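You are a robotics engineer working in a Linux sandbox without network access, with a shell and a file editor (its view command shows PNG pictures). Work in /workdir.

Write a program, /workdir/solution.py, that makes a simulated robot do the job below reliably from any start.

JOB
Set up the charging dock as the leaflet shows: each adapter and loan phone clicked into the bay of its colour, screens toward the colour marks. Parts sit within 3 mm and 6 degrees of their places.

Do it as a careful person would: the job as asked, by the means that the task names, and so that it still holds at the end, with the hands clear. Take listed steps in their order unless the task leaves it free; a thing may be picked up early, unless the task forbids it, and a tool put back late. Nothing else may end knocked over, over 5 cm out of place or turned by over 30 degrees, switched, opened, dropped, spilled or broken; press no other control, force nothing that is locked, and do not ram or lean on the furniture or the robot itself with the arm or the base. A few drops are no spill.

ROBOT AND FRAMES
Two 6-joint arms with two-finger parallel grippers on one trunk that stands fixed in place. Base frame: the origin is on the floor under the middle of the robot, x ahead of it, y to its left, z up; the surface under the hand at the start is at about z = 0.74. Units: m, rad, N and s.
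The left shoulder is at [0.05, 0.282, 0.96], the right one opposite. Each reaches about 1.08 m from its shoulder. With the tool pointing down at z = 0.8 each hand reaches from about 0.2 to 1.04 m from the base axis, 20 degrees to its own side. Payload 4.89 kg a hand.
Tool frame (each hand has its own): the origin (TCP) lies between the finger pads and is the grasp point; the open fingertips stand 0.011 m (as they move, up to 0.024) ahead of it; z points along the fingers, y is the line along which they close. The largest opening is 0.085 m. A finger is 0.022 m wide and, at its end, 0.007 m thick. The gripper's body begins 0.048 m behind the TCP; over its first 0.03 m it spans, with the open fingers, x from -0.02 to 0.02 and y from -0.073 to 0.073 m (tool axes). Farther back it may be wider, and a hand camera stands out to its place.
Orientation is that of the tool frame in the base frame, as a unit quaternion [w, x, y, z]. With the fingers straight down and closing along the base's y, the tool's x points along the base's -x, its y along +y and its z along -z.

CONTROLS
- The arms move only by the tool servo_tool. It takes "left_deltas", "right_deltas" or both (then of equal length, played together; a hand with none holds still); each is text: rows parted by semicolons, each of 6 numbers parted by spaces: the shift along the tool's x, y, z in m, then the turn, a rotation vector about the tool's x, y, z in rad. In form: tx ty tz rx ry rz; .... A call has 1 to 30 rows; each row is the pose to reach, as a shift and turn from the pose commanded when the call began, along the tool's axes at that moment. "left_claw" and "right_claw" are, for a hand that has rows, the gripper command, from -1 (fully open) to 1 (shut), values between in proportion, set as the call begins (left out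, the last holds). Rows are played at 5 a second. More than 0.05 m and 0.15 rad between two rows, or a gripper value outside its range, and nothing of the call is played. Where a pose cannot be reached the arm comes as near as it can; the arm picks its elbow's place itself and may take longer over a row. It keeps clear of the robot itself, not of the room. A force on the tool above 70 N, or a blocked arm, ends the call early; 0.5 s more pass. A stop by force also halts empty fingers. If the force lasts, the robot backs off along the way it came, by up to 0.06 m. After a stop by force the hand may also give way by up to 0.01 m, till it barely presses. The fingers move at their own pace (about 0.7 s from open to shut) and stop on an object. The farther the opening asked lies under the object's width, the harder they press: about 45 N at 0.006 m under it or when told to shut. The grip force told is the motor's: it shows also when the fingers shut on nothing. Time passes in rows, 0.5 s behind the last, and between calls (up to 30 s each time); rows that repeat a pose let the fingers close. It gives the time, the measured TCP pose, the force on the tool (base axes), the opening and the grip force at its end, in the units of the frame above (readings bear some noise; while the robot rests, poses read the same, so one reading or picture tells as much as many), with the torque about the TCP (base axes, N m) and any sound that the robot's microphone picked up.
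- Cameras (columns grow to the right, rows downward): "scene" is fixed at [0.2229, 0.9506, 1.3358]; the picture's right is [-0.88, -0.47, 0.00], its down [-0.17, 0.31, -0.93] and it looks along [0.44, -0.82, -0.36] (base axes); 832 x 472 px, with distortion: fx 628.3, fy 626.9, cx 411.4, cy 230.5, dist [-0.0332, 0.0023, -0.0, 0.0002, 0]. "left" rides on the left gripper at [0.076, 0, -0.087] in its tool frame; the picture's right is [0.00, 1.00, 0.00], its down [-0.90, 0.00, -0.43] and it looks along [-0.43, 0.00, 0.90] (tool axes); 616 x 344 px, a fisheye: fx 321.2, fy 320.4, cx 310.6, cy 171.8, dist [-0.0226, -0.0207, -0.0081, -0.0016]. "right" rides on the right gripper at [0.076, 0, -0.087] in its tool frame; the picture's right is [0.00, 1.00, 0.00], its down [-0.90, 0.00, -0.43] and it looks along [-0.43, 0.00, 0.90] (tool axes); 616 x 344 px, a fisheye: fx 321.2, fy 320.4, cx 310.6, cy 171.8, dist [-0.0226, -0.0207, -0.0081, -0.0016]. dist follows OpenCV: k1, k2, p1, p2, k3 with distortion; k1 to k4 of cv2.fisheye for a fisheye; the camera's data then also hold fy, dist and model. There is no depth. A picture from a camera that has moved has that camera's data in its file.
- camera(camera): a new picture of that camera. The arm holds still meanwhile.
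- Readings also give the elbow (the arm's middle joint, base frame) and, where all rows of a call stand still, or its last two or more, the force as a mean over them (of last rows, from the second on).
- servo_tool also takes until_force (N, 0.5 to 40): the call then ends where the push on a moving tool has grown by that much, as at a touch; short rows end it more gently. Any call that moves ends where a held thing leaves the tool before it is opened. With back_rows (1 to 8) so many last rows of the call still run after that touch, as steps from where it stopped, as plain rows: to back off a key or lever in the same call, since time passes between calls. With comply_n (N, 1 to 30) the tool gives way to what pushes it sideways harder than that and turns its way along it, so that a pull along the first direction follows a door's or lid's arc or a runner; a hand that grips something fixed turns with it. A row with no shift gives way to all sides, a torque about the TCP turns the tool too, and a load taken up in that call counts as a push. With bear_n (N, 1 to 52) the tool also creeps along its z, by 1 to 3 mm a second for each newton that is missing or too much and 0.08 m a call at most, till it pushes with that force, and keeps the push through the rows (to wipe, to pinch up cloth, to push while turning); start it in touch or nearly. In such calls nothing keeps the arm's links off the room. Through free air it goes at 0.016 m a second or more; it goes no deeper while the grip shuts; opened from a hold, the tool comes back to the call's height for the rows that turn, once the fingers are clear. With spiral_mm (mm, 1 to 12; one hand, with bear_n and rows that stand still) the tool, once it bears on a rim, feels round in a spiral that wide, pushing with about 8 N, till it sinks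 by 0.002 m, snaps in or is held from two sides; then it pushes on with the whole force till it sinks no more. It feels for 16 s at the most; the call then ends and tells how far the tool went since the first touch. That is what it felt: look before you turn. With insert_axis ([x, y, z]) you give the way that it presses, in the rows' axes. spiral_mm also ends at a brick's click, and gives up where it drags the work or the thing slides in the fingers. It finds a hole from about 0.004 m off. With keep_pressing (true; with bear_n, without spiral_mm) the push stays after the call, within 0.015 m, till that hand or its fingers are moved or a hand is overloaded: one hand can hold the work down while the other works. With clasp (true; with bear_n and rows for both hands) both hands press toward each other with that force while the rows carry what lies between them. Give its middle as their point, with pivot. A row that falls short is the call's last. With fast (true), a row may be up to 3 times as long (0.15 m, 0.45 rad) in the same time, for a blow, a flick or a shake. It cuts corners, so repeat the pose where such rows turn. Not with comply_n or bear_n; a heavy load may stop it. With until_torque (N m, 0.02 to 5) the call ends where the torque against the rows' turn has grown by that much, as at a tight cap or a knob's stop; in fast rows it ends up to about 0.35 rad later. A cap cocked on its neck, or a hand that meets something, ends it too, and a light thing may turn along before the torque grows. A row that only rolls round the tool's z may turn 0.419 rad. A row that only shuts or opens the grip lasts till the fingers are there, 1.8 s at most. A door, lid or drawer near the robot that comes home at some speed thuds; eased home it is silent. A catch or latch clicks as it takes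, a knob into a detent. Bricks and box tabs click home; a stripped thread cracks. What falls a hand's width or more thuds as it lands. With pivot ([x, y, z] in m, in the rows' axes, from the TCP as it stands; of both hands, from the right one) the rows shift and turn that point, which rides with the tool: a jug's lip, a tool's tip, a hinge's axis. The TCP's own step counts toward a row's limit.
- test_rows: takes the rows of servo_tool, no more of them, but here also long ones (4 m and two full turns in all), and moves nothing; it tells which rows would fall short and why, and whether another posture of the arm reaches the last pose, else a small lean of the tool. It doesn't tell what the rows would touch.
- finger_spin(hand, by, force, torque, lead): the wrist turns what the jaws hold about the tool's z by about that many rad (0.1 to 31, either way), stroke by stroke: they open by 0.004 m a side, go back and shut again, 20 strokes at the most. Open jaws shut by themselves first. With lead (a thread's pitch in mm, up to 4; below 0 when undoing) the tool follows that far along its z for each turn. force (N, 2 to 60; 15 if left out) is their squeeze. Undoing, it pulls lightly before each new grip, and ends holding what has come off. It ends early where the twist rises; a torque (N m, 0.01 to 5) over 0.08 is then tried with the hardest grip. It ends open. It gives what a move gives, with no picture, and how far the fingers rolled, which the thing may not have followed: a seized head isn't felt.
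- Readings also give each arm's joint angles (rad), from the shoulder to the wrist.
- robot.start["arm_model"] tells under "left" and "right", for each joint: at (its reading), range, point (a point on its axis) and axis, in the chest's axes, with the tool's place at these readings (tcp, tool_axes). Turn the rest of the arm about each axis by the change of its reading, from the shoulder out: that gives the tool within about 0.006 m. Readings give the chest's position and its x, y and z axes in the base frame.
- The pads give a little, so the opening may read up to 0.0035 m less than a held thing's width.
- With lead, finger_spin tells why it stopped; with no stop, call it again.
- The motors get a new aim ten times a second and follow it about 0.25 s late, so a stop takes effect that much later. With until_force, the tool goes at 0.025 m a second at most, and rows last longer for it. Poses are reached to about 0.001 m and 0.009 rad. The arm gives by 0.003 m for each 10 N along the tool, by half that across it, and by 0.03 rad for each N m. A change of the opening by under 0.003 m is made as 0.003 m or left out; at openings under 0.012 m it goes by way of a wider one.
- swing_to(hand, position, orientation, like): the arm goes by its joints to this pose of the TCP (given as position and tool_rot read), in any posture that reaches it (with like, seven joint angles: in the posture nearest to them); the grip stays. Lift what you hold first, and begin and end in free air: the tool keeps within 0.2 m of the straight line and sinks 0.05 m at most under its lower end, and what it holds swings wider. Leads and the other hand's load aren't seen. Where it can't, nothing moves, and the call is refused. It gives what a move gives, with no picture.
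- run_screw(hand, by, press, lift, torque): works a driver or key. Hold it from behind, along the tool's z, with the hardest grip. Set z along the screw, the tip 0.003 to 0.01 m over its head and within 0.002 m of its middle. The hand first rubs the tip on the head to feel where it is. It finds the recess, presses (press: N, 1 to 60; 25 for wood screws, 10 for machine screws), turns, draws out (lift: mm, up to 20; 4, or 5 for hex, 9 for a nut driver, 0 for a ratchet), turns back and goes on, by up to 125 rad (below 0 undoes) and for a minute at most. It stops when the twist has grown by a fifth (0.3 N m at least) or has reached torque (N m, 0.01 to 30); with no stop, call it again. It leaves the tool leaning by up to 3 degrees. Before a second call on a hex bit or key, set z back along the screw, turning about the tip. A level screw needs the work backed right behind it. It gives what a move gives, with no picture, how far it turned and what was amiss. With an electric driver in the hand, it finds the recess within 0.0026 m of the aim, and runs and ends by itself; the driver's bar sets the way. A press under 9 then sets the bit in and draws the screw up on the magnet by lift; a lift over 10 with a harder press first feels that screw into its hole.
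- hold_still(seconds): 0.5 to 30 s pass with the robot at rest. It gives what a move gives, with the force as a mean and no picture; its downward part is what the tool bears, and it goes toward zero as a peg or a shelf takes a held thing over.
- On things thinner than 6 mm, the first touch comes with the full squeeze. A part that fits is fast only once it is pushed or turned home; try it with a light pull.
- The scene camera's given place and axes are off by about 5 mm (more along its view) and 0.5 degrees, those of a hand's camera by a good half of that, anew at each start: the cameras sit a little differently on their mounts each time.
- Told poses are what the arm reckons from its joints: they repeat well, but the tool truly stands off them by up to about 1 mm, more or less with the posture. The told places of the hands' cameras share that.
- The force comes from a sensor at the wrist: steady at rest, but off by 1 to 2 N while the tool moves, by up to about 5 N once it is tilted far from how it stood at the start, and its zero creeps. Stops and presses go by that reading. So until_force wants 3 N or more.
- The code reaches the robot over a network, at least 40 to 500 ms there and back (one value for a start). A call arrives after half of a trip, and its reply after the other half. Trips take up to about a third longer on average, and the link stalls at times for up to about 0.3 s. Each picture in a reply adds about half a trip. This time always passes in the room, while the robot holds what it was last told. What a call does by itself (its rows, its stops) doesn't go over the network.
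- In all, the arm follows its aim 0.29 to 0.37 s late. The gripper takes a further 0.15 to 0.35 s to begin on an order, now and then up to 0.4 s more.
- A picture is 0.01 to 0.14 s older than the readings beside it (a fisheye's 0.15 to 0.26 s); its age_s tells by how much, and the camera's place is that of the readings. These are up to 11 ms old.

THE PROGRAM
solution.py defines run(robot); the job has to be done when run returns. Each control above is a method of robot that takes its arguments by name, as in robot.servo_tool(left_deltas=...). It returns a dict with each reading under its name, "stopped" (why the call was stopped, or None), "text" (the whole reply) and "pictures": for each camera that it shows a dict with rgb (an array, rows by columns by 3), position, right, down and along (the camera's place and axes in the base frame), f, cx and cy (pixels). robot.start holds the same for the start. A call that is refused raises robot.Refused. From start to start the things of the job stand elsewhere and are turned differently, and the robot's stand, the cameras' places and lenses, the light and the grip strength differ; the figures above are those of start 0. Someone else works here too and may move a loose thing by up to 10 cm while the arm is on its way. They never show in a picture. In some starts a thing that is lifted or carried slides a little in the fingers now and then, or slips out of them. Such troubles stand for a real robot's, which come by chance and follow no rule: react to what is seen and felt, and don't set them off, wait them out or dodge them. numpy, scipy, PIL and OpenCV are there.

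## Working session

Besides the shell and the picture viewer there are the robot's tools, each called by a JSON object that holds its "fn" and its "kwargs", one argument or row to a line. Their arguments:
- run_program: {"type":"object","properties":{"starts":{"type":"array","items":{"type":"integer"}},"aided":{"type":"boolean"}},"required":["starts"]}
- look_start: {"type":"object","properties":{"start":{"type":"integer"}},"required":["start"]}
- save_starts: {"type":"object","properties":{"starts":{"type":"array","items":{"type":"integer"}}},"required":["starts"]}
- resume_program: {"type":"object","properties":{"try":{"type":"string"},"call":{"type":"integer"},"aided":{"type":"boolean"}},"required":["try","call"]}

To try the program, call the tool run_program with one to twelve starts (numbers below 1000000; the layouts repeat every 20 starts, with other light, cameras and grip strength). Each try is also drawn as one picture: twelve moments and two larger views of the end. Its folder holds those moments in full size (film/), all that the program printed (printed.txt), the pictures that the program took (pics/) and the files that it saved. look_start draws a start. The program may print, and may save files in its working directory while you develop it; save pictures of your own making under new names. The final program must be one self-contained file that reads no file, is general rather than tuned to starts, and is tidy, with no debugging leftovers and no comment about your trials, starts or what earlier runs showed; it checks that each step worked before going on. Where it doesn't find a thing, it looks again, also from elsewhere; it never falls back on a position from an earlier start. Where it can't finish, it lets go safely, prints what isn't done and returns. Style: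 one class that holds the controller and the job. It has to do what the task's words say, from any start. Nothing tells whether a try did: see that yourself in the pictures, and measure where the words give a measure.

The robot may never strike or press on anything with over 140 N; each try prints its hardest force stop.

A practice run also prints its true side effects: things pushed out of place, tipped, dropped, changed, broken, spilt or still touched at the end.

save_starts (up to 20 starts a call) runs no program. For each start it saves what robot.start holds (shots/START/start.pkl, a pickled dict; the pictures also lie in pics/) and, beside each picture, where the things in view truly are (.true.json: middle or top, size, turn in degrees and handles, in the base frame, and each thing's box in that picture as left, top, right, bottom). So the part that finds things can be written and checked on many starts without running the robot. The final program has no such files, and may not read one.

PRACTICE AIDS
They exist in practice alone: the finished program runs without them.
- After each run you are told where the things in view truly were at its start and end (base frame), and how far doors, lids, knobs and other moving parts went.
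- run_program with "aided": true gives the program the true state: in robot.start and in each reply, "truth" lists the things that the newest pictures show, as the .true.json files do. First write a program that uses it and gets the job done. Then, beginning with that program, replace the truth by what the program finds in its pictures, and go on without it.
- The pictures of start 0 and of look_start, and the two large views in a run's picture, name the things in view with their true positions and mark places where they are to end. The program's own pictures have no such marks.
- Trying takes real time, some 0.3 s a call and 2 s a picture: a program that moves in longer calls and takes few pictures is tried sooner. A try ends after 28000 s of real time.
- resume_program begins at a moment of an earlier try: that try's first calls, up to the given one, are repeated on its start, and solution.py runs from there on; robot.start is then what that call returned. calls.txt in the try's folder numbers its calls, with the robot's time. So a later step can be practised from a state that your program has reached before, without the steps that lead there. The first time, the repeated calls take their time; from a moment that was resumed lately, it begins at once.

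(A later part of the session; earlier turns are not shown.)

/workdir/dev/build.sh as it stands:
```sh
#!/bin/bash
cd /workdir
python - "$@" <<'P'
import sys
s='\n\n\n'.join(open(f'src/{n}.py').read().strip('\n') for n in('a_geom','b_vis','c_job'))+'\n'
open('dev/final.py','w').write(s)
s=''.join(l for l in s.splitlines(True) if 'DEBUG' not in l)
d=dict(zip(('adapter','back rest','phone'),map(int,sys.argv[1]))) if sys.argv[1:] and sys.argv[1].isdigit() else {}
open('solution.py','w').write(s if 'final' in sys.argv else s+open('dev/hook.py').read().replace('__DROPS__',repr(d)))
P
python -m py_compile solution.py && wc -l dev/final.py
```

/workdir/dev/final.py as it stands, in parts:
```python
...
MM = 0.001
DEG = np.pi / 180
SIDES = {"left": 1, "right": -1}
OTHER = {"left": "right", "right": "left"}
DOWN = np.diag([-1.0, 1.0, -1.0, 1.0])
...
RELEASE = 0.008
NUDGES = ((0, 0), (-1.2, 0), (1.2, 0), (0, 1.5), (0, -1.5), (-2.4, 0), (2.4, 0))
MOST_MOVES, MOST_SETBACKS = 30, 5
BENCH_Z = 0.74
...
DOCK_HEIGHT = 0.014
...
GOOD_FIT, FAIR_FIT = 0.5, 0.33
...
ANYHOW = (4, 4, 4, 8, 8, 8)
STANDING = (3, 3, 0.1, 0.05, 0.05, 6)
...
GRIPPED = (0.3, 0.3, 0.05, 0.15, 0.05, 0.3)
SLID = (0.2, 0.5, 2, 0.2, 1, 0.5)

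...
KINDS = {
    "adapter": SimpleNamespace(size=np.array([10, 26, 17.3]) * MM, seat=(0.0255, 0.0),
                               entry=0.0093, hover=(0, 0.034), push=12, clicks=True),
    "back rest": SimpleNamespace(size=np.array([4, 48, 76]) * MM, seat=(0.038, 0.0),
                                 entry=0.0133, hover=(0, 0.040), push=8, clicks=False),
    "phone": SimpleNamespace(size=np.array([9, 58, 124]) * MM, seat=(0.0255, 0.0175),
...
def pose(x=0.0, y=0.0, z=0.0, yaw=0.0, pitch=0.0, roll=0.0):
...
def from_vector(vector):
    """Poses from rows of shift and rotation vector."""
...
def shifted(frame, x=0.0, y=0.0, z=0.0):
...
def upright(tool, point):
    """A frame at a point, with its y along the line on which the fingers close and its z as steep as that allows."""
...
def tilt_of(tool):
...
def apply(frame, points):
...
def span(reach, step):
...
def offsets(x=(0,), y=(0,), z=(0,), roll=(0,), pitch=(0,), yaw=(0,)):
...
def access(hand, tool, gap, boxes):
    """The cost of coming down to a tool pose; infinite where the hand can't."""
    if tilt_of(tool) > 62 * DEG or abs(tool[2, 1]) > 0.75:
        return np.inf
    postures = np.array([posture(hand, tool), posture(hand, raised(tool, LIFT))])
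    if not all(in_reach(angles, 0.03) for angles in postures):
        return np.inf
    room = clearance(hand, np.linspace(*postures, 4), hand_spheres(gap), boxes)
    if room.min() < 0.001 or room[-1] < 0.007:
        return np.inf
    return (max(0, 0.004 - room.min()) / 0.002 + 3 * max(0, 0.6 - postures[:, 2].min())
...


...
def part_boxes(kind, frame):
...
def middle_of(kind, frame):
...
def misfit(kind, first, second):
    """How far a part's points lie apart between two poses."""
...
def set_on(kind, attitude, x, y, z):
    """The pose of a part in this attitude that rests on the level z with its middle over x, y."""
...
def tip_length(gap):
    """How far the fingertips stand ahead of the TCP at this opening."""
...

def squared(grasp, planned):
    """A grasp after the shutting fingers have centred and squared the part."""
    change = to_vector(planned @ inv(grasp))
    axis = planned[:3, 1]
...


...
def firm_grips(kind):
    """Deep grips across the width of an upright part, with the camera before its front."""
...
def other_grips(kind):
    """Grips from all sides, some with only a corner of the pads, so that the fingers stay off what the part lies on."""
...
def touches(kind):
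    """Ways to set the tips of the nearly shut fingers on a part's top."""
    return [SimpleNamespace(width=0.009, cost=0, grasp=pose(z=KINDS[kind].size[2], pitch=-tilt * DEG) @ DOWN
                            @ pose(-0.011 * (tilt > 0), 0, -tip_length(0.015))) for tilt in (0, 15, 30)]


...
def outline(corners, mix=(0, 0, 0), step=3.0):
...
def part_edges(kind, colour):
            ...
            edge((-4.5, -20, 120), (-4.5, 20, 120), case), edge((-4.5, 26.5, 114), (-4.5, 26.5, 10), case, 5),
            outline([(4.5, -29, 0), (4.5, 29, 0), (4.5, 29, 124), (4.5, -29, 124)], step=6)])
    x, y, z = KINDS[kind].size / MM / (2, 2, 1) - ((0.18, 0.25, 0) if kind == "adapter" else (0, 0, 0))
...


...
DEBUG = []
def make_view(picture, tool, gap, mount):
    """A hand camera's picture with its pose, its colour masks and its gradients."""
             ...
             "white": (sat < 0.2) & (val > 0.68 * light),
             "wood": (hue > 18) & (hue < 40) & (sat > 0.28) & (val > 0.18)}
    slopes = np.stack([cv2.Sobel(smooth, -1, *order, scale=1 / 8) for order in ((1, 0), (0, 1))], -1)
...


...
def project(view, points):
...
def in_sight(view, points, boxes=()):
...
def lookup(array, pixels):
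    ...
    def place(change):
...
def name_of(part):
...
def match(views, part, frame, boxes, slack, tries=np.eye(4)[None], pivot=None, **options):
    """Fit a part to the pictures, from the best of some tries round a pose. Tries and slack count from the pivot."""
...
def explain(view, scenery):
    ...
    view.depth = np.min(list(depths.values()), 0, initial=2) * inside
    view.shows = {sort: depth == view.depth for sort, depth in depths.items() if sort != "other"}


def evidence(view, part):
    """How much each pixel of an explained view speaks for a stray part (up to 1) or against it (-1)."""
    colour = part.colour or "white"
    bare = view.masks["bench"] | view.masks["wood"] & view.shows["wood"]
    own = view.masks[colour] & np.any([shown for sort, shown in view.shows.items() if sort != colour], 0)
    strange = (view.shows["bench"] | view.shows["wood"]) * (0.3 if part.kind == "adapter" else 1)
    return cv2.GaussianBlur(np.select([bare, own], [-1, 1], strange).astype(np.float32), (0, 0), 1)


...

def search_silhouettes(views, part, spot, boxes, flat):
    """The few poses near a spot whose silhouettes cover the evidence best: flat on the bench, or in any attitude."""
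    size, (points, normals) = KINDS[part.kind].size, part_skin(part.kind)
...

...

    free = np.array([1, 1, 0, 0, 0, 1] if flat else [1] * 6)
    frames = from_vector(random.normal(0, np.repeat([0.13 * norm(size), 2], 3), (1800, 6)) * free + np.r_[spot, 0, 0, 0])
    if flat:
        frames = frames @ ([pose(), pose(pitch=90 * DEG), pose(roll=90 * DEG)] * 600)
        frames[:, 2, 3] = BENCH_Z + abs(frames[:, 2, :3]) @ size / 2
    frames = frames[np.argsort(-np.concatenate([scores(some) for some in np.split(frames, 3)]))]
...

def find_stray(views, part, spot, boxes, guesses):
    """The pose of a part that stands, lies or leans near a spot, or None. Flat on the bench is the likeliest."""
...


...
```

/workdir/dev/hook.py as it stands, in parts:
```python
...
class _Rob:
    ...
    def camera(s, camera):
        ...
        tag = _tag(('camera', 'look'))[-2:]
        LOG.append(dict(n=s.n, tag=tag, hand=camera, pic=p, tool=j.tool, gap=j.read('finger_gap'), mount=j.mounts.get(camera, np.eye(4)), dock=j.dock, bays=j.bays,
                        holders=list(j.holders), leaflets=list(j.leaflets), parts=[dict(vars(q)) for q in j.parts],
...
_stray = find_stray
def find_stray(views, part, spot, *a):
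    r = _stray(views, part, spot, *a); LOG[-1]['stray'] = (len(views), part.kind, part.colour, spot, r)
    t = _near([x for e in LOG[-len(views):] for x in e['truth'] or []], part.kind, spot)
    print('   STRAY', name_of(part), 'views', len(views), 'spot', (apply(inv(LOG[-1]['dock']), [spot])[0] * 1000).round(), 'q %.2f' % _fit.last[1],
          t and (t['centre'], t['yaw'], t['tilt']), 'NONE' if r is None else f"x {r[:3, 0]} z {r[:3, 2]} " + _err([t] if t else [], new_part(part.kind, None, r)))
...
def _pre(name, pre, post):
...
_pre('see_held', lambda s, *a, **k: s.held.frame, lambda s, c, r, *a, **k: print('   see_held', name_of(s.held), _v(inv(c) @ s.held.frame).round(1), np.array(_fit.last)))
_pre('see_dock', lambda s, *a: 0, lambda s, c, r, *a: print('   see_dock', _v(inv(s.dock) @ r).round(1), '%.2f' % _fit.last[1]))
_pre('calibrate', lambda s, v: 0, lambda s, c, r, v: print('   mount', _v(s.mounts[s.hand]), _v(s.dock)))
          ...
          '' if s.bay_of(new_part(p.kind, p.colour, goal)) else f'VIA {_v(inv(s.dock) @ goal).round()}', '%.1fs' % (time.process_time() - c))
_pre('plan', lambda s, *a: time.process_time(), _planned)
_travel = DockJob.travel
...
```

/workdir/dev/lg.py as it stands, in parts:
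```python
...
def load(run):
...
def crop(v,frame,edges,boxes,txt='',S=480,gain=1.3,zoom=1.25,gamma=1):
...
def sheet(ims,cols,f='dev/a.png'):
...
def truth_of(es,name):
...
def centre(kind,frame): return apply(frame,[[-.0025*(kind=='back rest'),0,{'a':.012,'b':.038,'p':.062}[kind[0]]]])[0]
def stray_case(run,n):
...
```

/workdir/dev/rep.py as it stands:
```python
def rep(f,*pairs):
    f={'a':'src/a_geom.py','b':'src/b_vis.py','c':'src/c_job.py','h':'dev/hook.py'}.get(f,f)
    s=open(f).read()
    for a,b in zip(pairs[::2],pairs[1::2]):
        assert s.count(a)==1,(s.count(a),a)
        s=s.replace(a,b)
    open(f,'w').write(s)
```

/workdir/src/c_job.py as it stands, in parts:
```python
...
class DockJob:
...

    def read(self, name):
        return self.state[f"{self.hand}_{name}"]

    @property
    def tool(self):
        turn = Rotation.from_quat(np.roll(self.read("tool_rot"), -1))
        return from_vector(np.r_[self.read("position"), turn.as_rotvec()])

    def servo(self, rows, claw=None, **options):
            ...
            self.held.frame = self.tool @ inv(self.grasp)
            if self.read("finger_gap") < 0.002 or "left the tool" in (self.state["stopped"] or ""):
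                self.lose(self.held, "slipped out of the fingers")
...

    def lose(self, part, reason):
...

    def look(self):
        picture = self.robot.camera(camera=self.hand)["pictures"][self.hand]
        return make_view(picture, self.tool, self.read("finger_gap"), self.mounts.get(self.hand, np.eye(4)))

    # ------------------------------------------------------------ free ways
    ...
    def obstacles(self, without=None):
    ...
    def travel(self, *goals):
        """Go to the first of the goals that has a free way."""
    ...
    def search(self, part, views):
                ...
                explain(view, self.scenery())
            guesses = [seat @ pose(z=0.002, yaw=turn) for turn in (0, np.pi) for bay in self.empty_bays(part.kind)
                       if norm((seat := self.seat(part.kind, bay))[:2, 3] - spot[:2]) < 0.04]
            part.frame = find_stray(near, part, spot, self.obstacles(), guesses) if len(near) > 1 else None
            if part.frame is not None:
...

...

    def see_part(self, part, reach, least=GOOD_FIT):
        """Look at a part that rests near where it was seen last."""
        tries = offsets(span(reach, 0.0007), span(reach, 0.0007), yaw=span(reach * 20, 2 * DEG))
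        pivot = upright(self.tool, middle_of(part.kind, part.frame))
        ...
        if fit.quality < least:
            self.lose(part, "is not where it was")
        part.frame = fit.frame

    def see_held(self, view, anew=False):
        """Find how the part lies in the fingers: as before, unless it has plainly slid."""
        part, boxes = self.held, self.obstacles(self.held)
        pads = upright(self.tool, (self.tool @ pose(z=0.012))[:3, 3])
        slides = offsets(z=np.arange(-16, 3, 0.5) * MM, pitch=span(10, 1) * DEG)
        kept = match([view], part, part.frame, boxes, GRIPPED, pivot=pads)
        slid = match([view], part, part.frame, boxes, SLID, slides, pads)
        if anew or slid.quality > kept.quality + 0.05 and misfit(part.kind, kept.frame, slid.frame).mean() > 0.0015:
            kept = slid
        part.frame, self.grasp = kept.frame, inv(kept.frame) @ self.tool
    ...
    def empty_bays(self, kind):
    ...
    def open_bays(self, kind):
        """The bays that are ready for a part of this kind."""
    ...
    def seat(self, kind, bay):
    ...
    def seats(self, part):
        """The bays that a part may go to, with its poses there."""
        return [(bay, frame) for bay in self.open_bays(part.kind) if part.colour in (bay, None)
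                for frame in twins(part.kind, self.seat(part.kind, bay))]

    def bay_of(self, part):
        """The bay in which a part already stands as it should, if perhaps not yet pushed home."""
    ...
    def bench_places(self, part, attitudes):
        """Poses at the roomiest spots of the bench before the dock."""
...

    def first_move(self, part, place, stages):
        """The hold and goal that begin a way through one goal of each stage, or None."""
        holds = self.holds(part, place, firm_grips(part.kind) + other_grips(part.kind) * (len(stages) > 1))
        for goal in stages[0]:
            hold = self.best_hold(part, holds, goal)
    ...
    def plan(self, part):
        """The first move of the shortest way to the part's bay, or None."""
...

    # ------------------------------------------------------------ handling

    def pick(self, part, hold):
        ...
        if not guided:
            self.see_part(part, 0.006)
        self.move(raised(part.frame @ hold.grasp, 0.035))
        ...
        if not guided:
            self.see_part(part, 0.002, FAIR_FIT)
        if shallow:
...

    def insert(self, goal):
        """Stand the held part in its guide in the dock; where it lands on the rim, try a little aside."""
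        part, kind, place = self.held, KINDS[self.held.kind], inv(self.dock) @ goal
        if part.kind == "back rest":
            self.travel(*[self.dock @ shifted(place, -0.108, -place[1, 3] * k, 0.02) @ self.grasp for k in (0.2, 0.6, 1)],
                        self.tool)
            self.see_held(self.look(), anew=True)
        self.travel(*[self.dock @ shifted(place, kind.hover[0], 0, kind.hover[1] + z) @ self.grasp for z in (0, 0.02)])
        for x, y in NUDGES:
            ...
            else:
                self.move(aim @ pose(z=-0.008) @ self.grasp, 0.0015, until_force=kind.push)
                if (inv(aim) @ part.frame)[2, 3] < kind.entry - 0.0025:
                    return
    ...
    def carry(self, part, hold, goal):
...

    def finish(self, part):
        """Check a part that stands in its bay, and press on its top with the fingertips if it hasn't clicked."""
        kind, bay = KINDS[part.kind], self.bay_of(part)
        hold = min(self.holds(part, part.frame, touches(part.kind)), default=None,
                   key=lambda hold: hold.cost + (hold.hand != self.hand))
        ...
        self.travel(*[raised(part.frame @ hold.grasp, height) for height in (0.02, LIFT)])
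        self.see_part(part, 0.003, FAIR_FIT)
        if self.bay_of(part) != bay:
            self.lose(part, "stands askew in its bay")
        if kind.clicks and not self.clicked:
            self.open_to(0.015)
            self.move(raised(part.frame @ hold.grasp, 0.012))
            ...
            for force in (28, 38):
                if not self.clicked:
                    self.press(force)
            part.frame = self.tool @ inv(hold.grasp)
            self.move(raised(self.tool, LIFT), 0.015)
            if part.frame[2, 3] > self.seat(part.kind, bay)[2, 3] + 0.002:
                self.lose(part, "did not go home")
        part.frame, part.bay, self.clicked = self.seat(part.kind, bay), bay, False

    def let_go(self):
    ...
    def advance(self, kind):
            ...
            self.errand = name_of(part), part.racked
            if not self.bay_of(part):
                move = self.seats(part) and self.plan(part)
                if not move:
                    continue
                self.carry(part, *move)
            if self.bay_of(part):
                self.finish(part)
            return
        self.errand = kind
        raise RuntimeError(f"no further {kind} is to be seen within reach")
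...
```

```bash
cd /workdir && python - <<'P'
import sys; sys.path.insert(0,'dev')
from rep import rep
rep('a','SLID = (0.2, 0.5, 2, 0.2, 1, 0.5)','SLID = (1.2, 1, 3, 0.3, 5, 0.5)\nGUIDED = (0.5, 0.5, 2, 0.1, 0.3, 1)',
'NUDGES = ((0, 0), (-1.2, 0), (1.2, 0), (0, 1.5), (0, -1.5), (-2.4, 0), (2.4, 0))','NUDGES = ((0, 0), (-1.2, 0), (1.2, 0), (0, 1.5), (0, -1.5), (-2.4, 0), (2.4, 0), (0, 3), (0, -3))',
'''            outline([(4.5, -29, 0),''','''            outline([(4.5, 4.4 * np.cos(a) - 16.5, 4.4 * np.sin(a) + 109.7) for a in np.arange(6) * 60 * DEG], case),
            outline([(4.5, -29, 0),''',
'''    if tilt_of(tool) > 62 * DEG or abs(tool[2, 1]) > 0.75:''','''    if tilt_of(tool) > 62 * DEG or abs(tool[2, 1]) > 0.75 or tool[2, 0] < -0.75:''',
'''grasp=pose(z=KINDS[kind].size[2], pitch=-tilt * DEG) @ DOWN
                            @ pose(-0.011 * (tilt > 0), 0, -tip_length(0.015))) for tilt in (0, 15, 30)]''',
'''grasp=pose(0, 0, KINDS[kind].size[2], yaw, -tilt * DEG) @ DOWN
                            @ pose(-0.011 * (tilt > 0), 0, -tip_length(0.015)))
            for tilt in (0, 15, 30) for yaw in (0, np.pi)]''',
'''def squared(''','''def end_over_end(kind):
    return pose(z=KINDS[kind].size[2], roll=np.pi)


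def squared(''')
rep('b','''             "wood": (hue''','''             "dock": (sat < 0.35) & (val < 0.45 * light),
             "wood": (hue''',
'''    bare = view.masks["bench"] | view.masks["wood"] & view.shows["wood"]
    own = view.masks[colour] & np.any([shown for sort, shown in view.shows.items() if sort != colour], 0)
    strange = (view.shows["bench"] | view.shows["wood"]) * (0.3 if part.kind == "adapter" else 1)
    return cv2.GaussianBlur(np.select([bare, own], [-1, 1], strange).astype(np.float32), (0, 0), 1)
''','''    unlike = set(view.shows) - ({colour} if part.kind == "adapter" else {colour, "dock", "white"})
    bare = view.masks["bench"] | np.any([view.masks[sort] & view.shows[sort] for sort in unlike], 0)
    own = view.masks[colour] & np.any([shown for sort, shown in view.shows.items() if sort != colour], 0)
    strange = (view.shows["bench"] | view.shows["wood"]) * (0.3 if part.kind == "adapter" else 1)
    return cv2.GaussianBlur(np.select([bare, own], [-1, 1], strange).astype(np.float32), (0, 0), 1)
''',
'''def search_silhouettes(views, part, spot, boxes, flat):
    """The few poses near a spot whose silhouettes cover the evidence best: flat on the bench, or in any attitude."""''',
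'''def search_silhouettes(views, part, spot, boxes, level):
    """The few poses near a spot whose silhouettes cover the evidence best: flat on a level, or with none, anyhow."""''',
'''0, 1] if flat else [1] * 6)''','''0, 1] if level else [1] * 6)''','''    if flat:
        frames = frames @''','''    if level:
        frames = frames @''','frames[:, 2, 3] = BENCH_Z + abs','frames[:, 2, 3] = level + abs')
s=open('src/b_vis.py').read()
s=s[:s.index('def find_stray')]+'''def pad_shade(views, frame, boxes):
    """How bright a back rest is where its pad should be, against the same place at its other end."""
    pad = [(-7, y) for y in (-12, 0, 12)] + [(x, y) for x in (-6.3, -5.6) for y in (-18, 18)]
    pad = np.array([(x, y, z) for x, y in pad for z in range(45, 64, 2)]) * MM
    shades = []
    for trial in (frame, frame @ end_over_end("back rest")):
        points, hiding = apply(trial, pad), boxes + part_boxes("back rest", trial)
        shades.append(np.concatenate([lookup(view.image, project(view, points[in_sight(view, points, hiding)]))[:, 2]
                                      for view in views]))
    return np.median(shades[0] + 5) / np.median(shades[1] + 5) if min(map(len, shades)) > 5 else 1


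def find_stray(views, part, spot, boxes, seats):
    """The pose of a part near a spot, or None. To lie flat or stand in a seat is likelier than to lean."""
    flips = [flip @ pose(yaw=yaw) for flip in (pose(), end_over_end(part.kind)) for yaw in (0, np.pi)]
    starts, fits = [(seat, GUIDED) for seat in seats], []
    for level in (BENCH_Z, BENCH_Z + DOCK_HEIGHT, None):
        for frame, flip in product(search_silhouettes(views, part, spot, boxes, level), flips):
            starts.append((set_on(part.kind, frame @ flip, *middle_of(part.kind, frame)[:2], level), STANDING)
                          if level else (frame @ flip, ANYHOW))
    for frame, slack in starts:
        pivot = frame if slack is GUIDED else pose(*middle_of(part.kind, frame))
        fit = match(views, part, frame, boxes, slack, pivot=pivot, reaches=(7, 5, 3, 2, 1.5))
        fit.weight *= 1 if slack is ANYHOW else 1.3
        if DEBUG: DEBUG.append(('fit', slack, fit))
        if fit.quality > GOOD_FIT and fit.frame[2, 2] > -0.9:
            fits.append(fit)
    if not fits:
        return None
    frame = max(fits, key=lambda fit: fit.weight).frame
    if part.kind == "back rest" and pad_shade(views, frame, boxes) > 1:
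        return frame @ end_over_end(part.kind)
    return frame
'''
open('src/b_vis.py','w').write(s)
rep('c','''    def read(self, name):
        return self.state[f"{self.hand}_{name}"]

    @property
    def tool(self):
        turn = Rotation.from_quat(np.roll(self.read("tool_rot"), -1))
        return from_vector(np.r_[self.read("position"), turn.as_rotvec()])
''','''    def pose_of(self, hand):
        turn = Rotation.from_quat(np.roll(self.state[f"{hand}_tool_rot"], -1))
        return from_vector(np.r_[self.state[f"{hand}_position"], turn.as_rotvec()])

    @property
    def tool(self):
        return self.pose_of(self.hand)

    @property
    def gap(self):
        return self.state[f"{self.hand}_finger_gap"]
''','''    def look(self):
        picture = self.robot.camera(camera=self.hand)["pictures"][self.hand]
        return make_view(picture, self.tool, self.read("finger_gap"), self.mounts.get(self.hand, np.eye(4)))
''','''    def look(self, hand=None):
        hand = hand or self.hand
        picture = self.robot.camera(camera=hand)["pictures"][hand]
        return make_view(picture, self.pose_of(hand), self.state[f"{hand}_finger_gap"], self.mounts.get(hand, pose()))
''','''            guesses = [seat @ pose(z=0.002, yaw=turn) for turn in (0, np.pi) for bay in self.empty_bays(part.kind)
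                       if norm((seat := self.seat(part.kind, bay))[:2, 3] - spot[:2]) < 0.04]
''','''            seats = [seat @ pose(z=0.002, yaw=turn) for turn in (0, np.pi) for bay in self.empty_bays(part.kind)
                     if norm((seat := self.seat(part.kind, bay))[:2, 3] - spot[:2]) < 0.04]
''','self.obstacles(), guesses)','self.obstacles(), seats)',
'''    def see_part(self, part, reach, least=GOOD_FIT):
        """Look at a part that rests near where it was seen last."""
''','''    def see_part(self, part, reach, least):
        """Look at a part that rests near where it was seen last; it is lost if it fits worse than least."""
''','''            self.lose(part, "is not where it was")
        part.frame = fit.frame
''','''            self.lose(part, "is not where it was")
        if fit.quality > GOOD_FIT:
            part.frame = fit.frame
''','self.see_part(part, 0.006)','self.see_part(part, 0.006, FAIR_FIT)','self.see_part(part, 0.002, FAIR_FIT)','self.see_part(part, 0.002, 0)',
'''        pads = upright(self.tool, (self.tool @ pose(z=0.012))[:3, 3])
        slides = offsets(z=np.arange(-16, 3, 0.5) * MM, pitch=span(10, 1) * DEG)
        kept = match([view], part, part.frame, boxes, GRIPPED, pivot=pads)
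        slid = match([view], part, part.frame, boxes, SLID, slides, pads)
        if anew or slid.quality > kept.quality + 0.05 and misfit(part.kind, kept.frame, slid.frame).mean() > 0.0015:
''','''        pads = self.tool @ pose(z=0.012)
        slides = offsets(z=np.arange(-2, 16, 0.5) * MM, pitch=span(9, 1) * DEG)
        kept = match([view], part, part.frame, boxes, GRIPPED, pivot=upright(self.tool, pads[:3, 3]))
        slid = match([view], part, part.frame, boxes, SLID, slides, pads, reaches=(5, 3, 2, 1.5))
        plain = slid.quality > kept.quality + 0.05 and misfit(part.kind, kept.frame, slid.frame).mean() > 0.0015
        if slid.quality > GOOD_FIT and (anew or plain):
''','''        return [(bay, frame) for bay in self.open_bays(part.kind) if part.colour in (bay, None)
''','''        bays = sorted(self.open_bays(part.kind), key=lambda bay: abs(self.seat(part.kind, bay)[1, 3]))
        return [(bay, frame) for bay in bays if part.colour in (bay, None)
''','"""The bays that a part may go to, with its poses there."""','"""The bays that a part may go to, the farthest from the shoulders first, with its poses there."""',
'''        """The hold and goal that begin a way through one goal of each stage, or None."""
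        holds = self.holds(part, place, firm_grips(part.kind) + other_grips(part.kind) * (len(stages) > 1))
''','''        """The hold and goal that begin a way through one goal of each stage, or None. Its last hold is a firm one."""
        holds = self.holds(part, place, firm_grips(part.kind) + other_grips(part.kind) * (len(stages) > 1 or not firm))
''','def first_move(self, part, place, stages):','def first_move(self, part, place, stages, firm=True):',
'''    # ------------------------------------------------------------ handling
''','''    def plan_tumble(self, part):
        """A move that leans an awkwardly placed part on the free bench, so that it lies down face up; or None."""
        leans = [pose(pitch=-np.pi / 2) @ pose(yaw=turn * DEG) for turn in (180, 140, 220)] + [pose(pitch=45 * DEG)]
        places = [self.bench_places(part, [pose(yaw=yaw * DEG) @ lean for yaw in (0, 45, -45, 90, -90, 180)])
                  for lean in leans]
        return self.first_move(part, part.frame, [sum(places, [])], firm=False)

    # ------------------------------------------------------------ handling
''',
'''        if part.kind == "back rest":
            self.travel(*[self.dock @ shifted(place, -0.108, -place[1, 3] * k, 0.02) @ self.grasp for k in (0.2, 0.6, 1)],
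                        self.tool)
            self.see_held(self.look(), anew=True)
        self.travel(''','''        if part.kind == "back rest":
            self.inspect_rest(place)
        self.travel(''',
'''    def insert(self, goal):''','''    def inspect_rest(self, place):
        """See the held back rest against the bare bench. Held from behind, it shows its pad to the other hand first."""
        part, side, views = self.held, SIDES[self.hand], []
        if place[0, 0] < 0:
            self.travel(*[pose(x, -0.12 * side, z, yaw * side * DEG) @ self.grasp
                          for yaw in (90, 105) for x in (0.52, 0.58) for z in (0.84, 0.9)], self.tool)
            views.append(self.look(OTHER[self.hand]))
        self.travel(*[self.dock @ shifted(place, -0.108, -place[1, 3] * k, 0.02) @ self.grasp for k in (0.2, 0.6, 1)],
                    self.tool)
        views.append(self.look())
        if pad_shade(views[:1], views[0].held, self.obstacles(part)) > 1.3:
            flip = end_over_end(part.kind)
            self.grasp, self.origin = flip @ self.grasp, self.origin @ flip
            raise RuntimeError("the back rest is upside down")
        self.see_held(views[-1], anew=True)

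    def insert(self, goal):''',
'''                self.move(aim @ pose(z=-0.008) @ self.grasp, 0.0015, until_force=kind.push)
                if (inv(aim)''','''                if self.move(aim @ pose(z=-0.008) @ self.grasp, 0.0015, until_force=kind.push):
                    break
                if (inv(aim)''',
'''        self.see_part(part, 0.003, FAIR_FIT)
        if self.bay_of(part) != bay:
            self.lose(part, "stands askew in its bay")
        if kind.clicks and not self.clicked:
''','''        self.see_part(part, 0.003, FAIR_FIT)
        if self.bay_of(part) != bay:
            self.lose(part, "stands askew in its bay")
        if KINDS[part.kind].clicks:
''','''        kind, bay = KINDS[part.kind], self.bay_of(part)
        hold = min(''','''        hold = min(''','''    def finish(self, part):
        """Check a part that stands in its bay, and press on its top with the fingertips if it hasn't clicked."""
''','''    def finish(self, part, bay):
        """Look at a part that stands in its bay; if it has yet to click, press on its top with the fingertips."""
''','''            if part.frame[2, 3] > self.seat(part.kind, bay)[2, 3] + 0.002:
                self.lose(part, "did not go home")
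        part.frame, part.bay, self.clicked = self.seat(part.kind, bay), bay, False
''','''            if not self.clicked:
                self.lose(part, "did not click home")
''','''            part.frame = self.tool @ inv(hold.grasp)
''','',
'''            if not self.bay_of(part):
                move = self.seats(part) and self.plan(part)
                if not move:
                    continue
                self.carry(part, *move)
            if self.bay_of(part):
                self.finish(part)
            return
''','''            if not self.seats(part):
                continue
            if not self.bay_of(part) or self.setbacks[self.errand] % 2:
                if move := self.plan(part):
                    self.carry(part, *move)
                elif move := not part.racked and not self.bay_of(part) and self.plan_tumble(part):
                    self.carry(part, *move)
                    self.lose(part, "had to be laid down anew")
                elif not self.bay_of(part):
                    continue
            if bay := self.bay_of(part):
                if not self.clicked:
                    self.finish(part, bay)
                part.frame, part.bay, self.clicked = self.seat(kind, bay), bay, False
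            return
''')
s=open('src/c_job.py').read().replace('self.read("finger_gap")','self.gap')
a=s.index('    def inspect_rest'); b=s.index('    def insert(')
s=s[:a]+'''    def check_pad(self, view):
        """From behind, a back rest's ends look alike: make sure that the held one has its pad at the top."""
        if pad_shade([view], self.held.frame, self.obstacles(self.held)) > 1.3:
            flip = end_over_end(self.held.kind)
            self.grasp, self.origin = flip @ self.grasp, self.origin @ flip
            raise RuntimeError("the back rest is upside down")

    def inspect_rest(self, place):
        """See the held back rest against the bare bench. Held from behind, it is shown to the other hand first."""
        side = SIDES[self.hand]
        if place[0, 0] < 0:
            self.travel(*[pose(x, -0.12 * side, z, yaw * side * DEG) @ self.grasp
                          for yaw in (90, 105) for x in (0.52, 0.58) for z in (0.84, 0.9)], self.tool)
            self.check_pad(self.look(OTHER[self.hand]))
        self.travel(*[self.dock @ shifted(place, -0.108, -place[1, 3] * k, 0.02) @ self.grasp for k in (0.2, 0.6, 1)],
                    self.tool)
        view = self.look()
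        self.check_pad(view)
        self.see_held(view, anew=True)

'''+s[b:]
open('src/c_job.py','w').write(s)
rep('h',"tool=j.tool, gap=j.read('finger_gap')","tool=j.pose_of(camera), gap=j.state[camera + '_finger_gap']",
"""    r = _stray(views, part, spot, *a);""","""    r = _stray(views, part, spot, *a)
    if r is not None: match(views, part, r, a[0], GRIPPED)
    r = r;""",
"_pre('see_dock'","_pre('check_pad', lambda s, v: print('   pad_shade %.2f' % pad_shade([v], s.held.frame, s.obstacles(s.held))), lambda *a: 0)\n_pre('see_dock'",
"_pre('plan', ","_pre('plan_tumble', lambda s, *a: time.process_time(), _planned)\n_pre('plan', ")
P
dev/build.sh 211; cat > dev/t20.py <<'P'
from lg import *
import final
# all first-spot stray searches after the first survey: refit
ims=[]
for run in sorted(sum([glob.glob(f'runs/{a}*') for a in sys.argv[2:]],[])):
    L=load(run[5:]); first=[e for e in L if 'pick' in e['tag']][0]['n']; done=[]
    for e in L:
        if 'stray' not in e or e['n']<first or e['stray'][1][0] not in sys.argv[1]: continue
        k,kind,colour,spot,F0=e['stray']
        j,V,p,spot,es=stray_case(run[5:],e['n'])
        T=[x for x in truth_of(es,kind) if not any(norm(centre(kind,q.frame)-x['centre'])<.006 for q in j.parts if q.kind==kind)]
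        t=min(T,key=lambda x:norm(x['centre']-spot),default=None)
        if not t or norm(t['centre']-spot)>.06 or t['centre'] in done: continue
        done.append(t['centre']); t0=time.time()
        seats=[s@pose(z=.002,yaw=u) for u in (0,np.pi) for b in j.empty_bays(kind) if norm((s:=j.seat(kind,b))[:2,3]-spot[:2])<.04]
        F=find_stray(V,p,spot,j.obstacles(),seats)
        print(run[5:],e['n'],name_of(p),'NONE' if F is None else f"{((t['centre']-centre(kind,F))*1000).round(1)} tilt {t['tilt']}/{np.arccos(np.clip(F[2,2],-1,1))/DEG:.0f} yaw {t['yaw']:.0f}/{np.arctan2(-F[1,1],-F[0,1])/DEG:.0f} q {match(V,p,F,j.obstacles(),GRIPPED).quality:.2f}"+(' shade %.2f'%pad_shade(V,F,j.obstacles()) if kind[0]=='b' else ''),'%.0fs'%(time.time()-t0),flush=True)
P
(OMP_NUM_THREADS=1 python dev/t20.py a 015 016 > /tmp/a.txt 2>&1 &) ; OMP_NUM_THREADS=1 python dev/t20.py bp 015 016; cat /tmp/a.txt
```

```text
1412 dev/final.py
015_start2 420 back rest [ 0.2 -0.7  0.7] tilt 90/90 yaw -131/-131 q 0.73 shade 0.78 9s
015_start2 520 back rest [-0.5  0.3  0.6] tilt 2/1 yaw 90/90 q 0.77 shade 0.79 10s
016_start1 399 back rest [-0.1  0.2  0.5] tilt 90/90 yaw -83/-83 q 0.78 shade 0.77 9s
016_start1 638 red phone [-0.1  0.3 -1. ] tilt 90/90 yaw -14/-14 q 0.75 10s
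016_start10 390 back rest [-0.5 -0.6  0.6] tilt 90/90 yaw -36/-36 q 0.70 shade 0.76 8s
016_start10 620 green phone [ 0.2 -1.   0.4] tilt 90/90 yaw 85/-25 q 0.62 9s
016_start11 413 back rest [ 1.1 -0.3  0.8] tilt 90/90 yaw -87/-87 q 0.80 shade 0.88 8s
016_start11 471 back rest [0.4 0.6 0.7] tilt 90/90 yaw 125/124 q 0.72 shade 0.85 10s
016_start11 550 back rest [0.2 0.4 0.8] tilt 79/79 yaw -91/-91 q 0.72 shade 0.49 10s
016_start11 622 back rest [0.6 0.6 0.6] tilt 90/90 yaw 180/179 q 0.70 shade 0.48 9s
016_start11 837 yellow phone [ 0.9  0.2 -0.2] tilt 90/90 yaw 60/60 q 0.80 10s
016_start13 705 back rest [-1.2  1.1  0.7] tilt 90/90 yaw -85/-86 q 0.76 shade 0.56 9s
016_start13 880 red phone [-0.2  0.7  0.4] tilt 90/90 yaw -91/-91 q 0.89 10s
016_start13 1011 red phone [-0.6  0.9  0.2] tilt 82/82 yaw -85/-85 q 0.82 10s
016_start3 374 back rest [-0.3 -1.3  0.6] tilt 90/90 yaw 2/2 q 0.75 shade 0.80 9s
016_start3 492 back rest NONE 9s
016_start3 1188 red phone [ 0.  -0.4  0.9] tilt 92/92 yaw 170/170 q 0.88 10s
016_start6 463 back rest [-0.2  1.1  0.3] tilt 90/90 yaw 33/33 q 0.78 shade 1.00 9s
016_start6 560 back rest NONE 8s
016_start6 636 back rest [-0.8  1.4  0.6] tilt 90/90 yaw -55/-55 q 0.79 shade 0.78 9s
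016_start6 931 yellow phone [-0.6  2.5 -0.4] tilt 90/90 yaw 39/38 q 0.83 9s
016_start1 102 green adapter [-0.1  0.3 -0.1] tilt 90/90 yaw -145/-145 q 0.69 5s
016_start1 240 green adapter [-1.9  8.3  6.7] tilt 0/4 yaw -90/87 q 0.58 5s
016_start1 327 green adapter [-0.5  0.1 -0.1] tilt 0/0 yaw -159/-159 q 0.90 4s
016_start10 133 white adapter [-0.4 -0.4 -1.3] tilt 0/0 yaw 90/-90 q 0.81 5s
016_start10 173 green adapter [-0.5 -0.4  0. ] tilt 0/0 yaw 130/131 q 0.69 4s
016_start10 213 green adapter [-0.5 -1.   0. ] tilt 90/90 yaw 37/-133 q 0.80 4s
016_start11 112 red adapter [ 0.1  0.6 -0.1] tilt 0/0 yaw -126/-125 q 0.78 5s
016_start11 153 white adapter [ 0.6  0.6 -0.1] tilt 0/0 yaw -87/93 q 0.83 4s
016_start11 193 white adapter [ 0.4  0.5 -0. ] tilt 90/90 yaw -30/128 q 0.84 4s
016_start13 109 yellow adapter [-0.4  0.7 -1. ] tilt 90/87 yaw 79/-100 q 0.73 5s
016_start13 226 yellow adapter [-0.6  0.7 -0.7] tilt 90/87 yaw 112/-68 q 0.77 5s
016_start3 168 white adapter [-0.3 -0.6 -0. ] tilt 0/0 yaw -120/-120 q 0.88 5s
016_start3 208 green adapter [-0.  -1.2 -0. ] tilt 90/90 yaw -99/-99 q 0.85 4s
016_start6 104 yellow adapter [-0.9  2.3 -0. ] tilt 90/90 yaw -121/58 q 0.73 4s
016_start6 164 yellow adapter [-0.6  1.9 -0.1] tilt 0/0 yaw 89/88 q 0.85 5s
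016_start6 220 red adapter [-0.7  2.   0. ] tilt 0/0 yaw -84/95 q 0.85 5s
016_start6 266 red adapter [-0.5  2.3 -0.1] tilt 0/0 yaw -90/-90 q 0.76 5s
```

```bash
cd /workdir && cat > dev/t21.py <<'P'
from lg import *
import final
final.DEBUG.append(0); ims=[]
for run,n in zip(sys.argv[1::2],map(int,sys.argv[2::2])):
    del final.DEBUG[1:]
    j,V,p,spot,es=stray_case(run,n); kind=p.kind; t=min(truth_of(es,kind),key=lambda x:norm(x['centre']-spot)); print(t['centre'],t['yaw'],t['tilt'],spot)
    F=find_stray(V,p,spot,j.obstacles(),[])
    for d in final.DEBUG[1:]:
        if d[0]=='sil': print('sil',d[1],(t['centre']-centre(kind,d[2][0]))*1000,d[2][0][:3,0],d[2][0][:3,2])
    fs=sorted([d for d in final.DEBUG[1:] if d[0]=='fit'],key=lambda d:-d[2].weight)
    for d in fs[:4]: print(d[1][0],'%.2f %.0f'%(d[2].quality,d[2].weight),(t['centre']-centre(kind,d[2].frame))*1000,d[2].frame[:3,0],d[2].frame[:3,2])
    F=fs[0][2].frame
    ims+=[crop(v,F,part_edges(kind,p.colour),j.obstacles()+part_boxes(kind,F),run,S=260,gain=1.3,zoom=1.8) for v in V]
sheet(ims,6)
P
python dev/t21.py 016_start3 492 016_start6 560 016_start1 240
```

```text
[0.769, -0.008, 0.765] 91.0 100 [ 0.78 -0.01  0.75]
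sil [0.08 0.08 0.08] [ 1.74 -8.94 20.5 ] [ 0. -0. -1.] [ 0.32 -0.95  0.  ]
sil [0.08 0.08 0.08] [-1.41 -1.22  6.5 ] [-0. -0. -1.] [-0.8 -0.6  0. ]
sil [0.09 0.09 0.09] [ 0.82 -2.87 18.45] [0.18 0.07 0.98] [ 0.33  0.93 -0.13]
4 0.38 -5 [-5.82 -1.07 16.46] [-0.14  0.03  0.99] [-0.    1.   -0.03]
4 0.37 -7 [-5.47 -1.22 16.42] [-0.15  0.03  0.99] [-0.01 -1.    0.03]
4 0.37 -8 [ 2.02 -4.19 17.77] [0.15 0.06 0.99] [ 0.34  0.94 -0.11]
4 0.35 -13 [ 1.94 -4.39 17.88] [0.16 0.06 0.99] [-0.34 -0.94  0.11]
[0.897, 0.232, 0.763] 91.0 114 [0.92 0.23 0.75]
sil [0.03 0.03 0.03] [-10.8    4.92  18.5 ] [ 0. -0. -1.] [ 0.03 -1.    0.  ]
sil [0.06 0.06 0.06] [-6.79  9.8   4.5 ] [-0. -0. -1.] [-0.87 -0.49  0.  ]
sil [0.07 0.07 0.07] [-7.6   8.48  2.14] [-0.36 -0.02 -0.93] [-0.73 -0.61  0.29]
3 0.39 -3 [-9.05  5.67 18.51] [ 0. -0.  1.] [-0.02  1.    0.  ]
3 0.38 -3 [-9.07  5.67 18.51] [ 0. -0.  1.] [-0.02  1.    0.  ]
3 0.38 -3 [-9.08  5.67 18.51] [ 0. -0.  1.] [-0.02  1.    0.  ]
3 0.38 -4 [-9.06  5.37 18.51] [ 0. -0.  1.] [ 0.02 -1.   -0.  ]
[0.794, 0.055, 0.766] -90.0 0 [0.8  0.06 0.77]
sil [-0.03 -0.03 -0.03] [-5.11 -2.04 14.  ] [-1.   -0.06  0.  ] [0. 0. 1.]
sil [0.06 0.06 0.05] [-1.62  4.78  0.  ] [-1. -0.  0.] [0. 0. 1.]
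sil [0.06 0.06 0.06] [-0.5   5.3   0.32] [-0.97  0.09  0.21] [0.22 0.08 0.97]
4 0.57 43 [-1.88  8.26  6.7 ] [-1.    0.05  0.  ] [0.01 0.06 1.  ]
4 0.57 43 [-1.88  8.26  6.7 ] [ 1.   -0.05 -0.  ] [0.01 0.06 1.  ]
4 0.59 38 [-2.3  -0.09  4.6 ] [ 0.93 -0.01  0.36] [ 0.36 -0.03 -0.93]
4 0.59 38 [-2.3  -0.09  4.6 ] [-0.93  0.01 -0.36] [ 0.36 -0.03 -0.93]
```

View /workdir/dev/a.png

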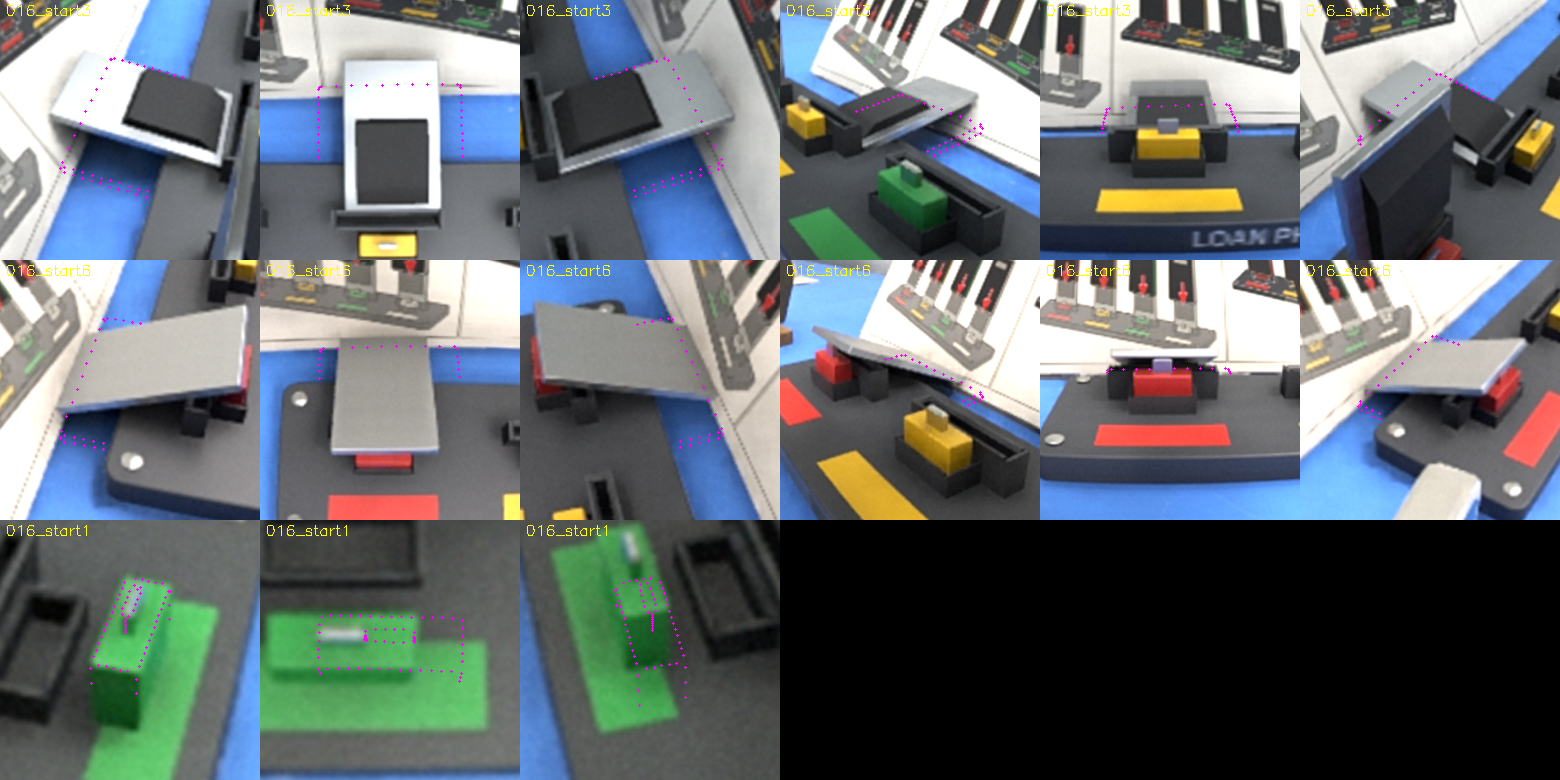

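```bash
cd /workdir && python - <<'P'
import sys; sys.path.insert(0,'dev')
from lg import *
for run,n in (('016_start3',492),('016_start6',560),('016_start1',240),('016_start13',226),('016_start11',550),('016_start13',1011),('016_start10',133)):
    j,V,p,spot,es=stray_case(run,n); out=[]
    for v in V[:4]:
        val=cv2.GaussianBlur(v.image,(0,0),.8).max(-1); l=np.median(val[v.masks['bench']])
        out.append((np.percentile(val[v.shows['dock']],(10,50,75))/l).round(2))
    print(run,*out)
P
```

```text
016_start3 [0.15 0.37 0.46] [0.27 0.44 0.51] [0.16 0.31 0.35] [0.16 0.3  0.35]
016_start6 [0.17 0.43 0.53] [0.28 0.39 0.47] [0.17 0.3  0.35] [0.17 0.31 0.36]
016_start1 [0.15 0.32 0.36] [0.2  0.3  0.35] [0.12 0.28 0.31]
016_start13 [0.16 0.36 0.41] [0.23 0.36 0.44] [0.14 0.28 0.34]
016_start11 [0.19 0.32 0.37] [0.18 0.26 0.29] [0.21 0.37 0.42] [0.17 0.33 0.4 ]
016_start13 [0.15 0.3  0.33] [0.12 0.21 0.3 ] [0.14 0.3  0.36] [0.12 0.31 0.4 ]
016_start10 [0.13 0.28 0.34] [0.23 0.33 0.38] [0.17 0.32 0.37]
```

```bash
cd /workdir && python - <<'P'
import sys; sys.path.insert(0,'dev')
from rep import rep
rep('b','''             "dock": (sat < 0.35) & (val < 0.45 * light),
''','',
'''if sort != "other"}
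''','''if sort != "other"}
    bright, dim = cv2.blur(view.image.max(-1), (3, 3)), cv2.blur(view.image.min(-1), (3, 3))
    view.masks["dock"] = (bright < 1.35 * np.median(np.r_[80, bright[view.shows["dock"]]])) & (bright - dim < 35)
''',
'''    strange = (view.shows["bench"] | view.shows["wood"]) * (0.3 if part.kind == "adapter" else 1)
    return cv2.GaussianBlur(np.select([bare, own], [-1, 1], strange).astype(np.float32), (0, 0), 1)
''','''    dark = view.masks["dock"] & view.shows["dock"]
    strange = (view.shows["bench"] | view.shows["wood"] | view.shows["dock"]) * (0.3 if part.kind == "adapter" else 1)
    return cv2.GaussianBlur(np.select([bare, own, dark], [-1, 1, -0.2], strange).astype(np.float32), (0, 0), 1)
''','''        fit = match(views, part, frame, boxes, slack, pivot=pivot, reaches=(7, 5, 3, 2, 1.5))
''','''        tries = offsets(span(0.006, 0.001), span(0.006, 0.001)) if slack is STANDING else offsets()
        fit = match(views, part, frame, boxes, slack, tries, pivot, reaches=(7, 5, 3, 2, 1.5)[2 * (slack is STANDING):])
''')
P
dev/build.sh 211; python dev/t21.py 016_start3 492 016_start6 560 016_start1 240
```

```text
1415 dev/final.py
[0.769, -0.008, 0.765] 91.0 100 [ 0.78 -0.01  0.75]
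sil [0.08 0.08 0.08] [ 1.86 -8.88 20.5 ] [ 0. -0. -1.] [ 0.32 -0.95  0.  ]
sil [0.08 0.08 0.08] [ 2.98 -0.45  6.5 ] [-0. -0. -1.] [-0.78 -0.63  0.  ]
sil [0.09 0.09 0.09] [-11.47  -1.69   9.74] [ 0.19  0.02 -0.98] [-0.03 -1.   -0.02]
4 0.40 1 [-12.76  -0.37  15.26] [-0.15  0.01  0.99] [ 0.   -1.    0.01]
4 0.38 -4 [-12.69  -0.16  15.29] [-0.15  0.01  0.99] [-0.    1.   -0.01]
4 0.37 -6 [-9.78 -0.17 15.74] [-0.15  0.    0.99] [ 0.01 -1.    0.  ]
4 0.35 -13 [-10.15  -1.51  16.3 ] [-0.22  0.03  0.98] [ 0.1   0.99 -0.01]
[0.897, 0.232, 0.763] 91.0 114 [0.92 0.23 0.75]
sil [0.06 0.06 0.06] [-3.92 -6.33 -1.  ] [ 0.64 -0.77  0.  ] [-0.77 -0.64  0.  ]
sil [0.1 0.1 0.1] [-3.4  -6.63  4.5 ] [ 0. -0. -1.] [ 0.41 -0.91  0.  ]
sil [0.13 0.13 0.13] [1.03 1.99 2.77] [0.51 0.05 0.86] [-0.86 -0.    0.51]
4 0.72 139 [-1.27  2.59 -0.2 ] [ 0.41 -0.    0.91] [-0.91 -0.01  0.41]
4 0.72 137 [-1.05  2.67 -0.25] [ 0.41 -0.    0.91] [ 0.91  0.01 -0.41]
4 0.72 135 [-1.09  2.62 -0.23] [ 0.41 -0.    0.91] [ 0.91  0.01 -0.41]
4 0.72 133 [-1.08  2.62 -0.23] [ 0.41 -0.    0.91] [ 0.91  0.01 -0.41]
[0.794, 0.055, 0.766] -90.0 0 [0.8  0.06 0.77]
sil [-0.04 -0.04 -0.04] [-4.87 -1.7  14.  ] [-1.  -0.1  0. ] [0. 0. 1.]
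sil [0.05 0.05 0.05] [-0.99  4.98  0.  ] [-1.  0.  0.] [0. 0. 1.]
sil [0.06 0.06 0.05] [ 0.37  1.4  -4.31] [-0.99  0.07  0.1 ] [0.11 0.22 0.97]
4 0.70 77 [-0.65 -0.24 -1.21] [-1.    0.02 -0.  ] [0.   0.02 1.  ]
4 0.70 77 [-0.65 -0.24 -1.21] [ 1.   -0.02  0.  ] [0.   0.02 1.  ]
3 0.67 74 [-0.84 -0.97 -0.02] [-1.    0.02  0.  ] [ 0. -0.  1.]
3 0.67 74 [-0.84 -0.97 -0.02] [ 1.   -0.02 -0.  ] [ 0. -0.  1.]
```

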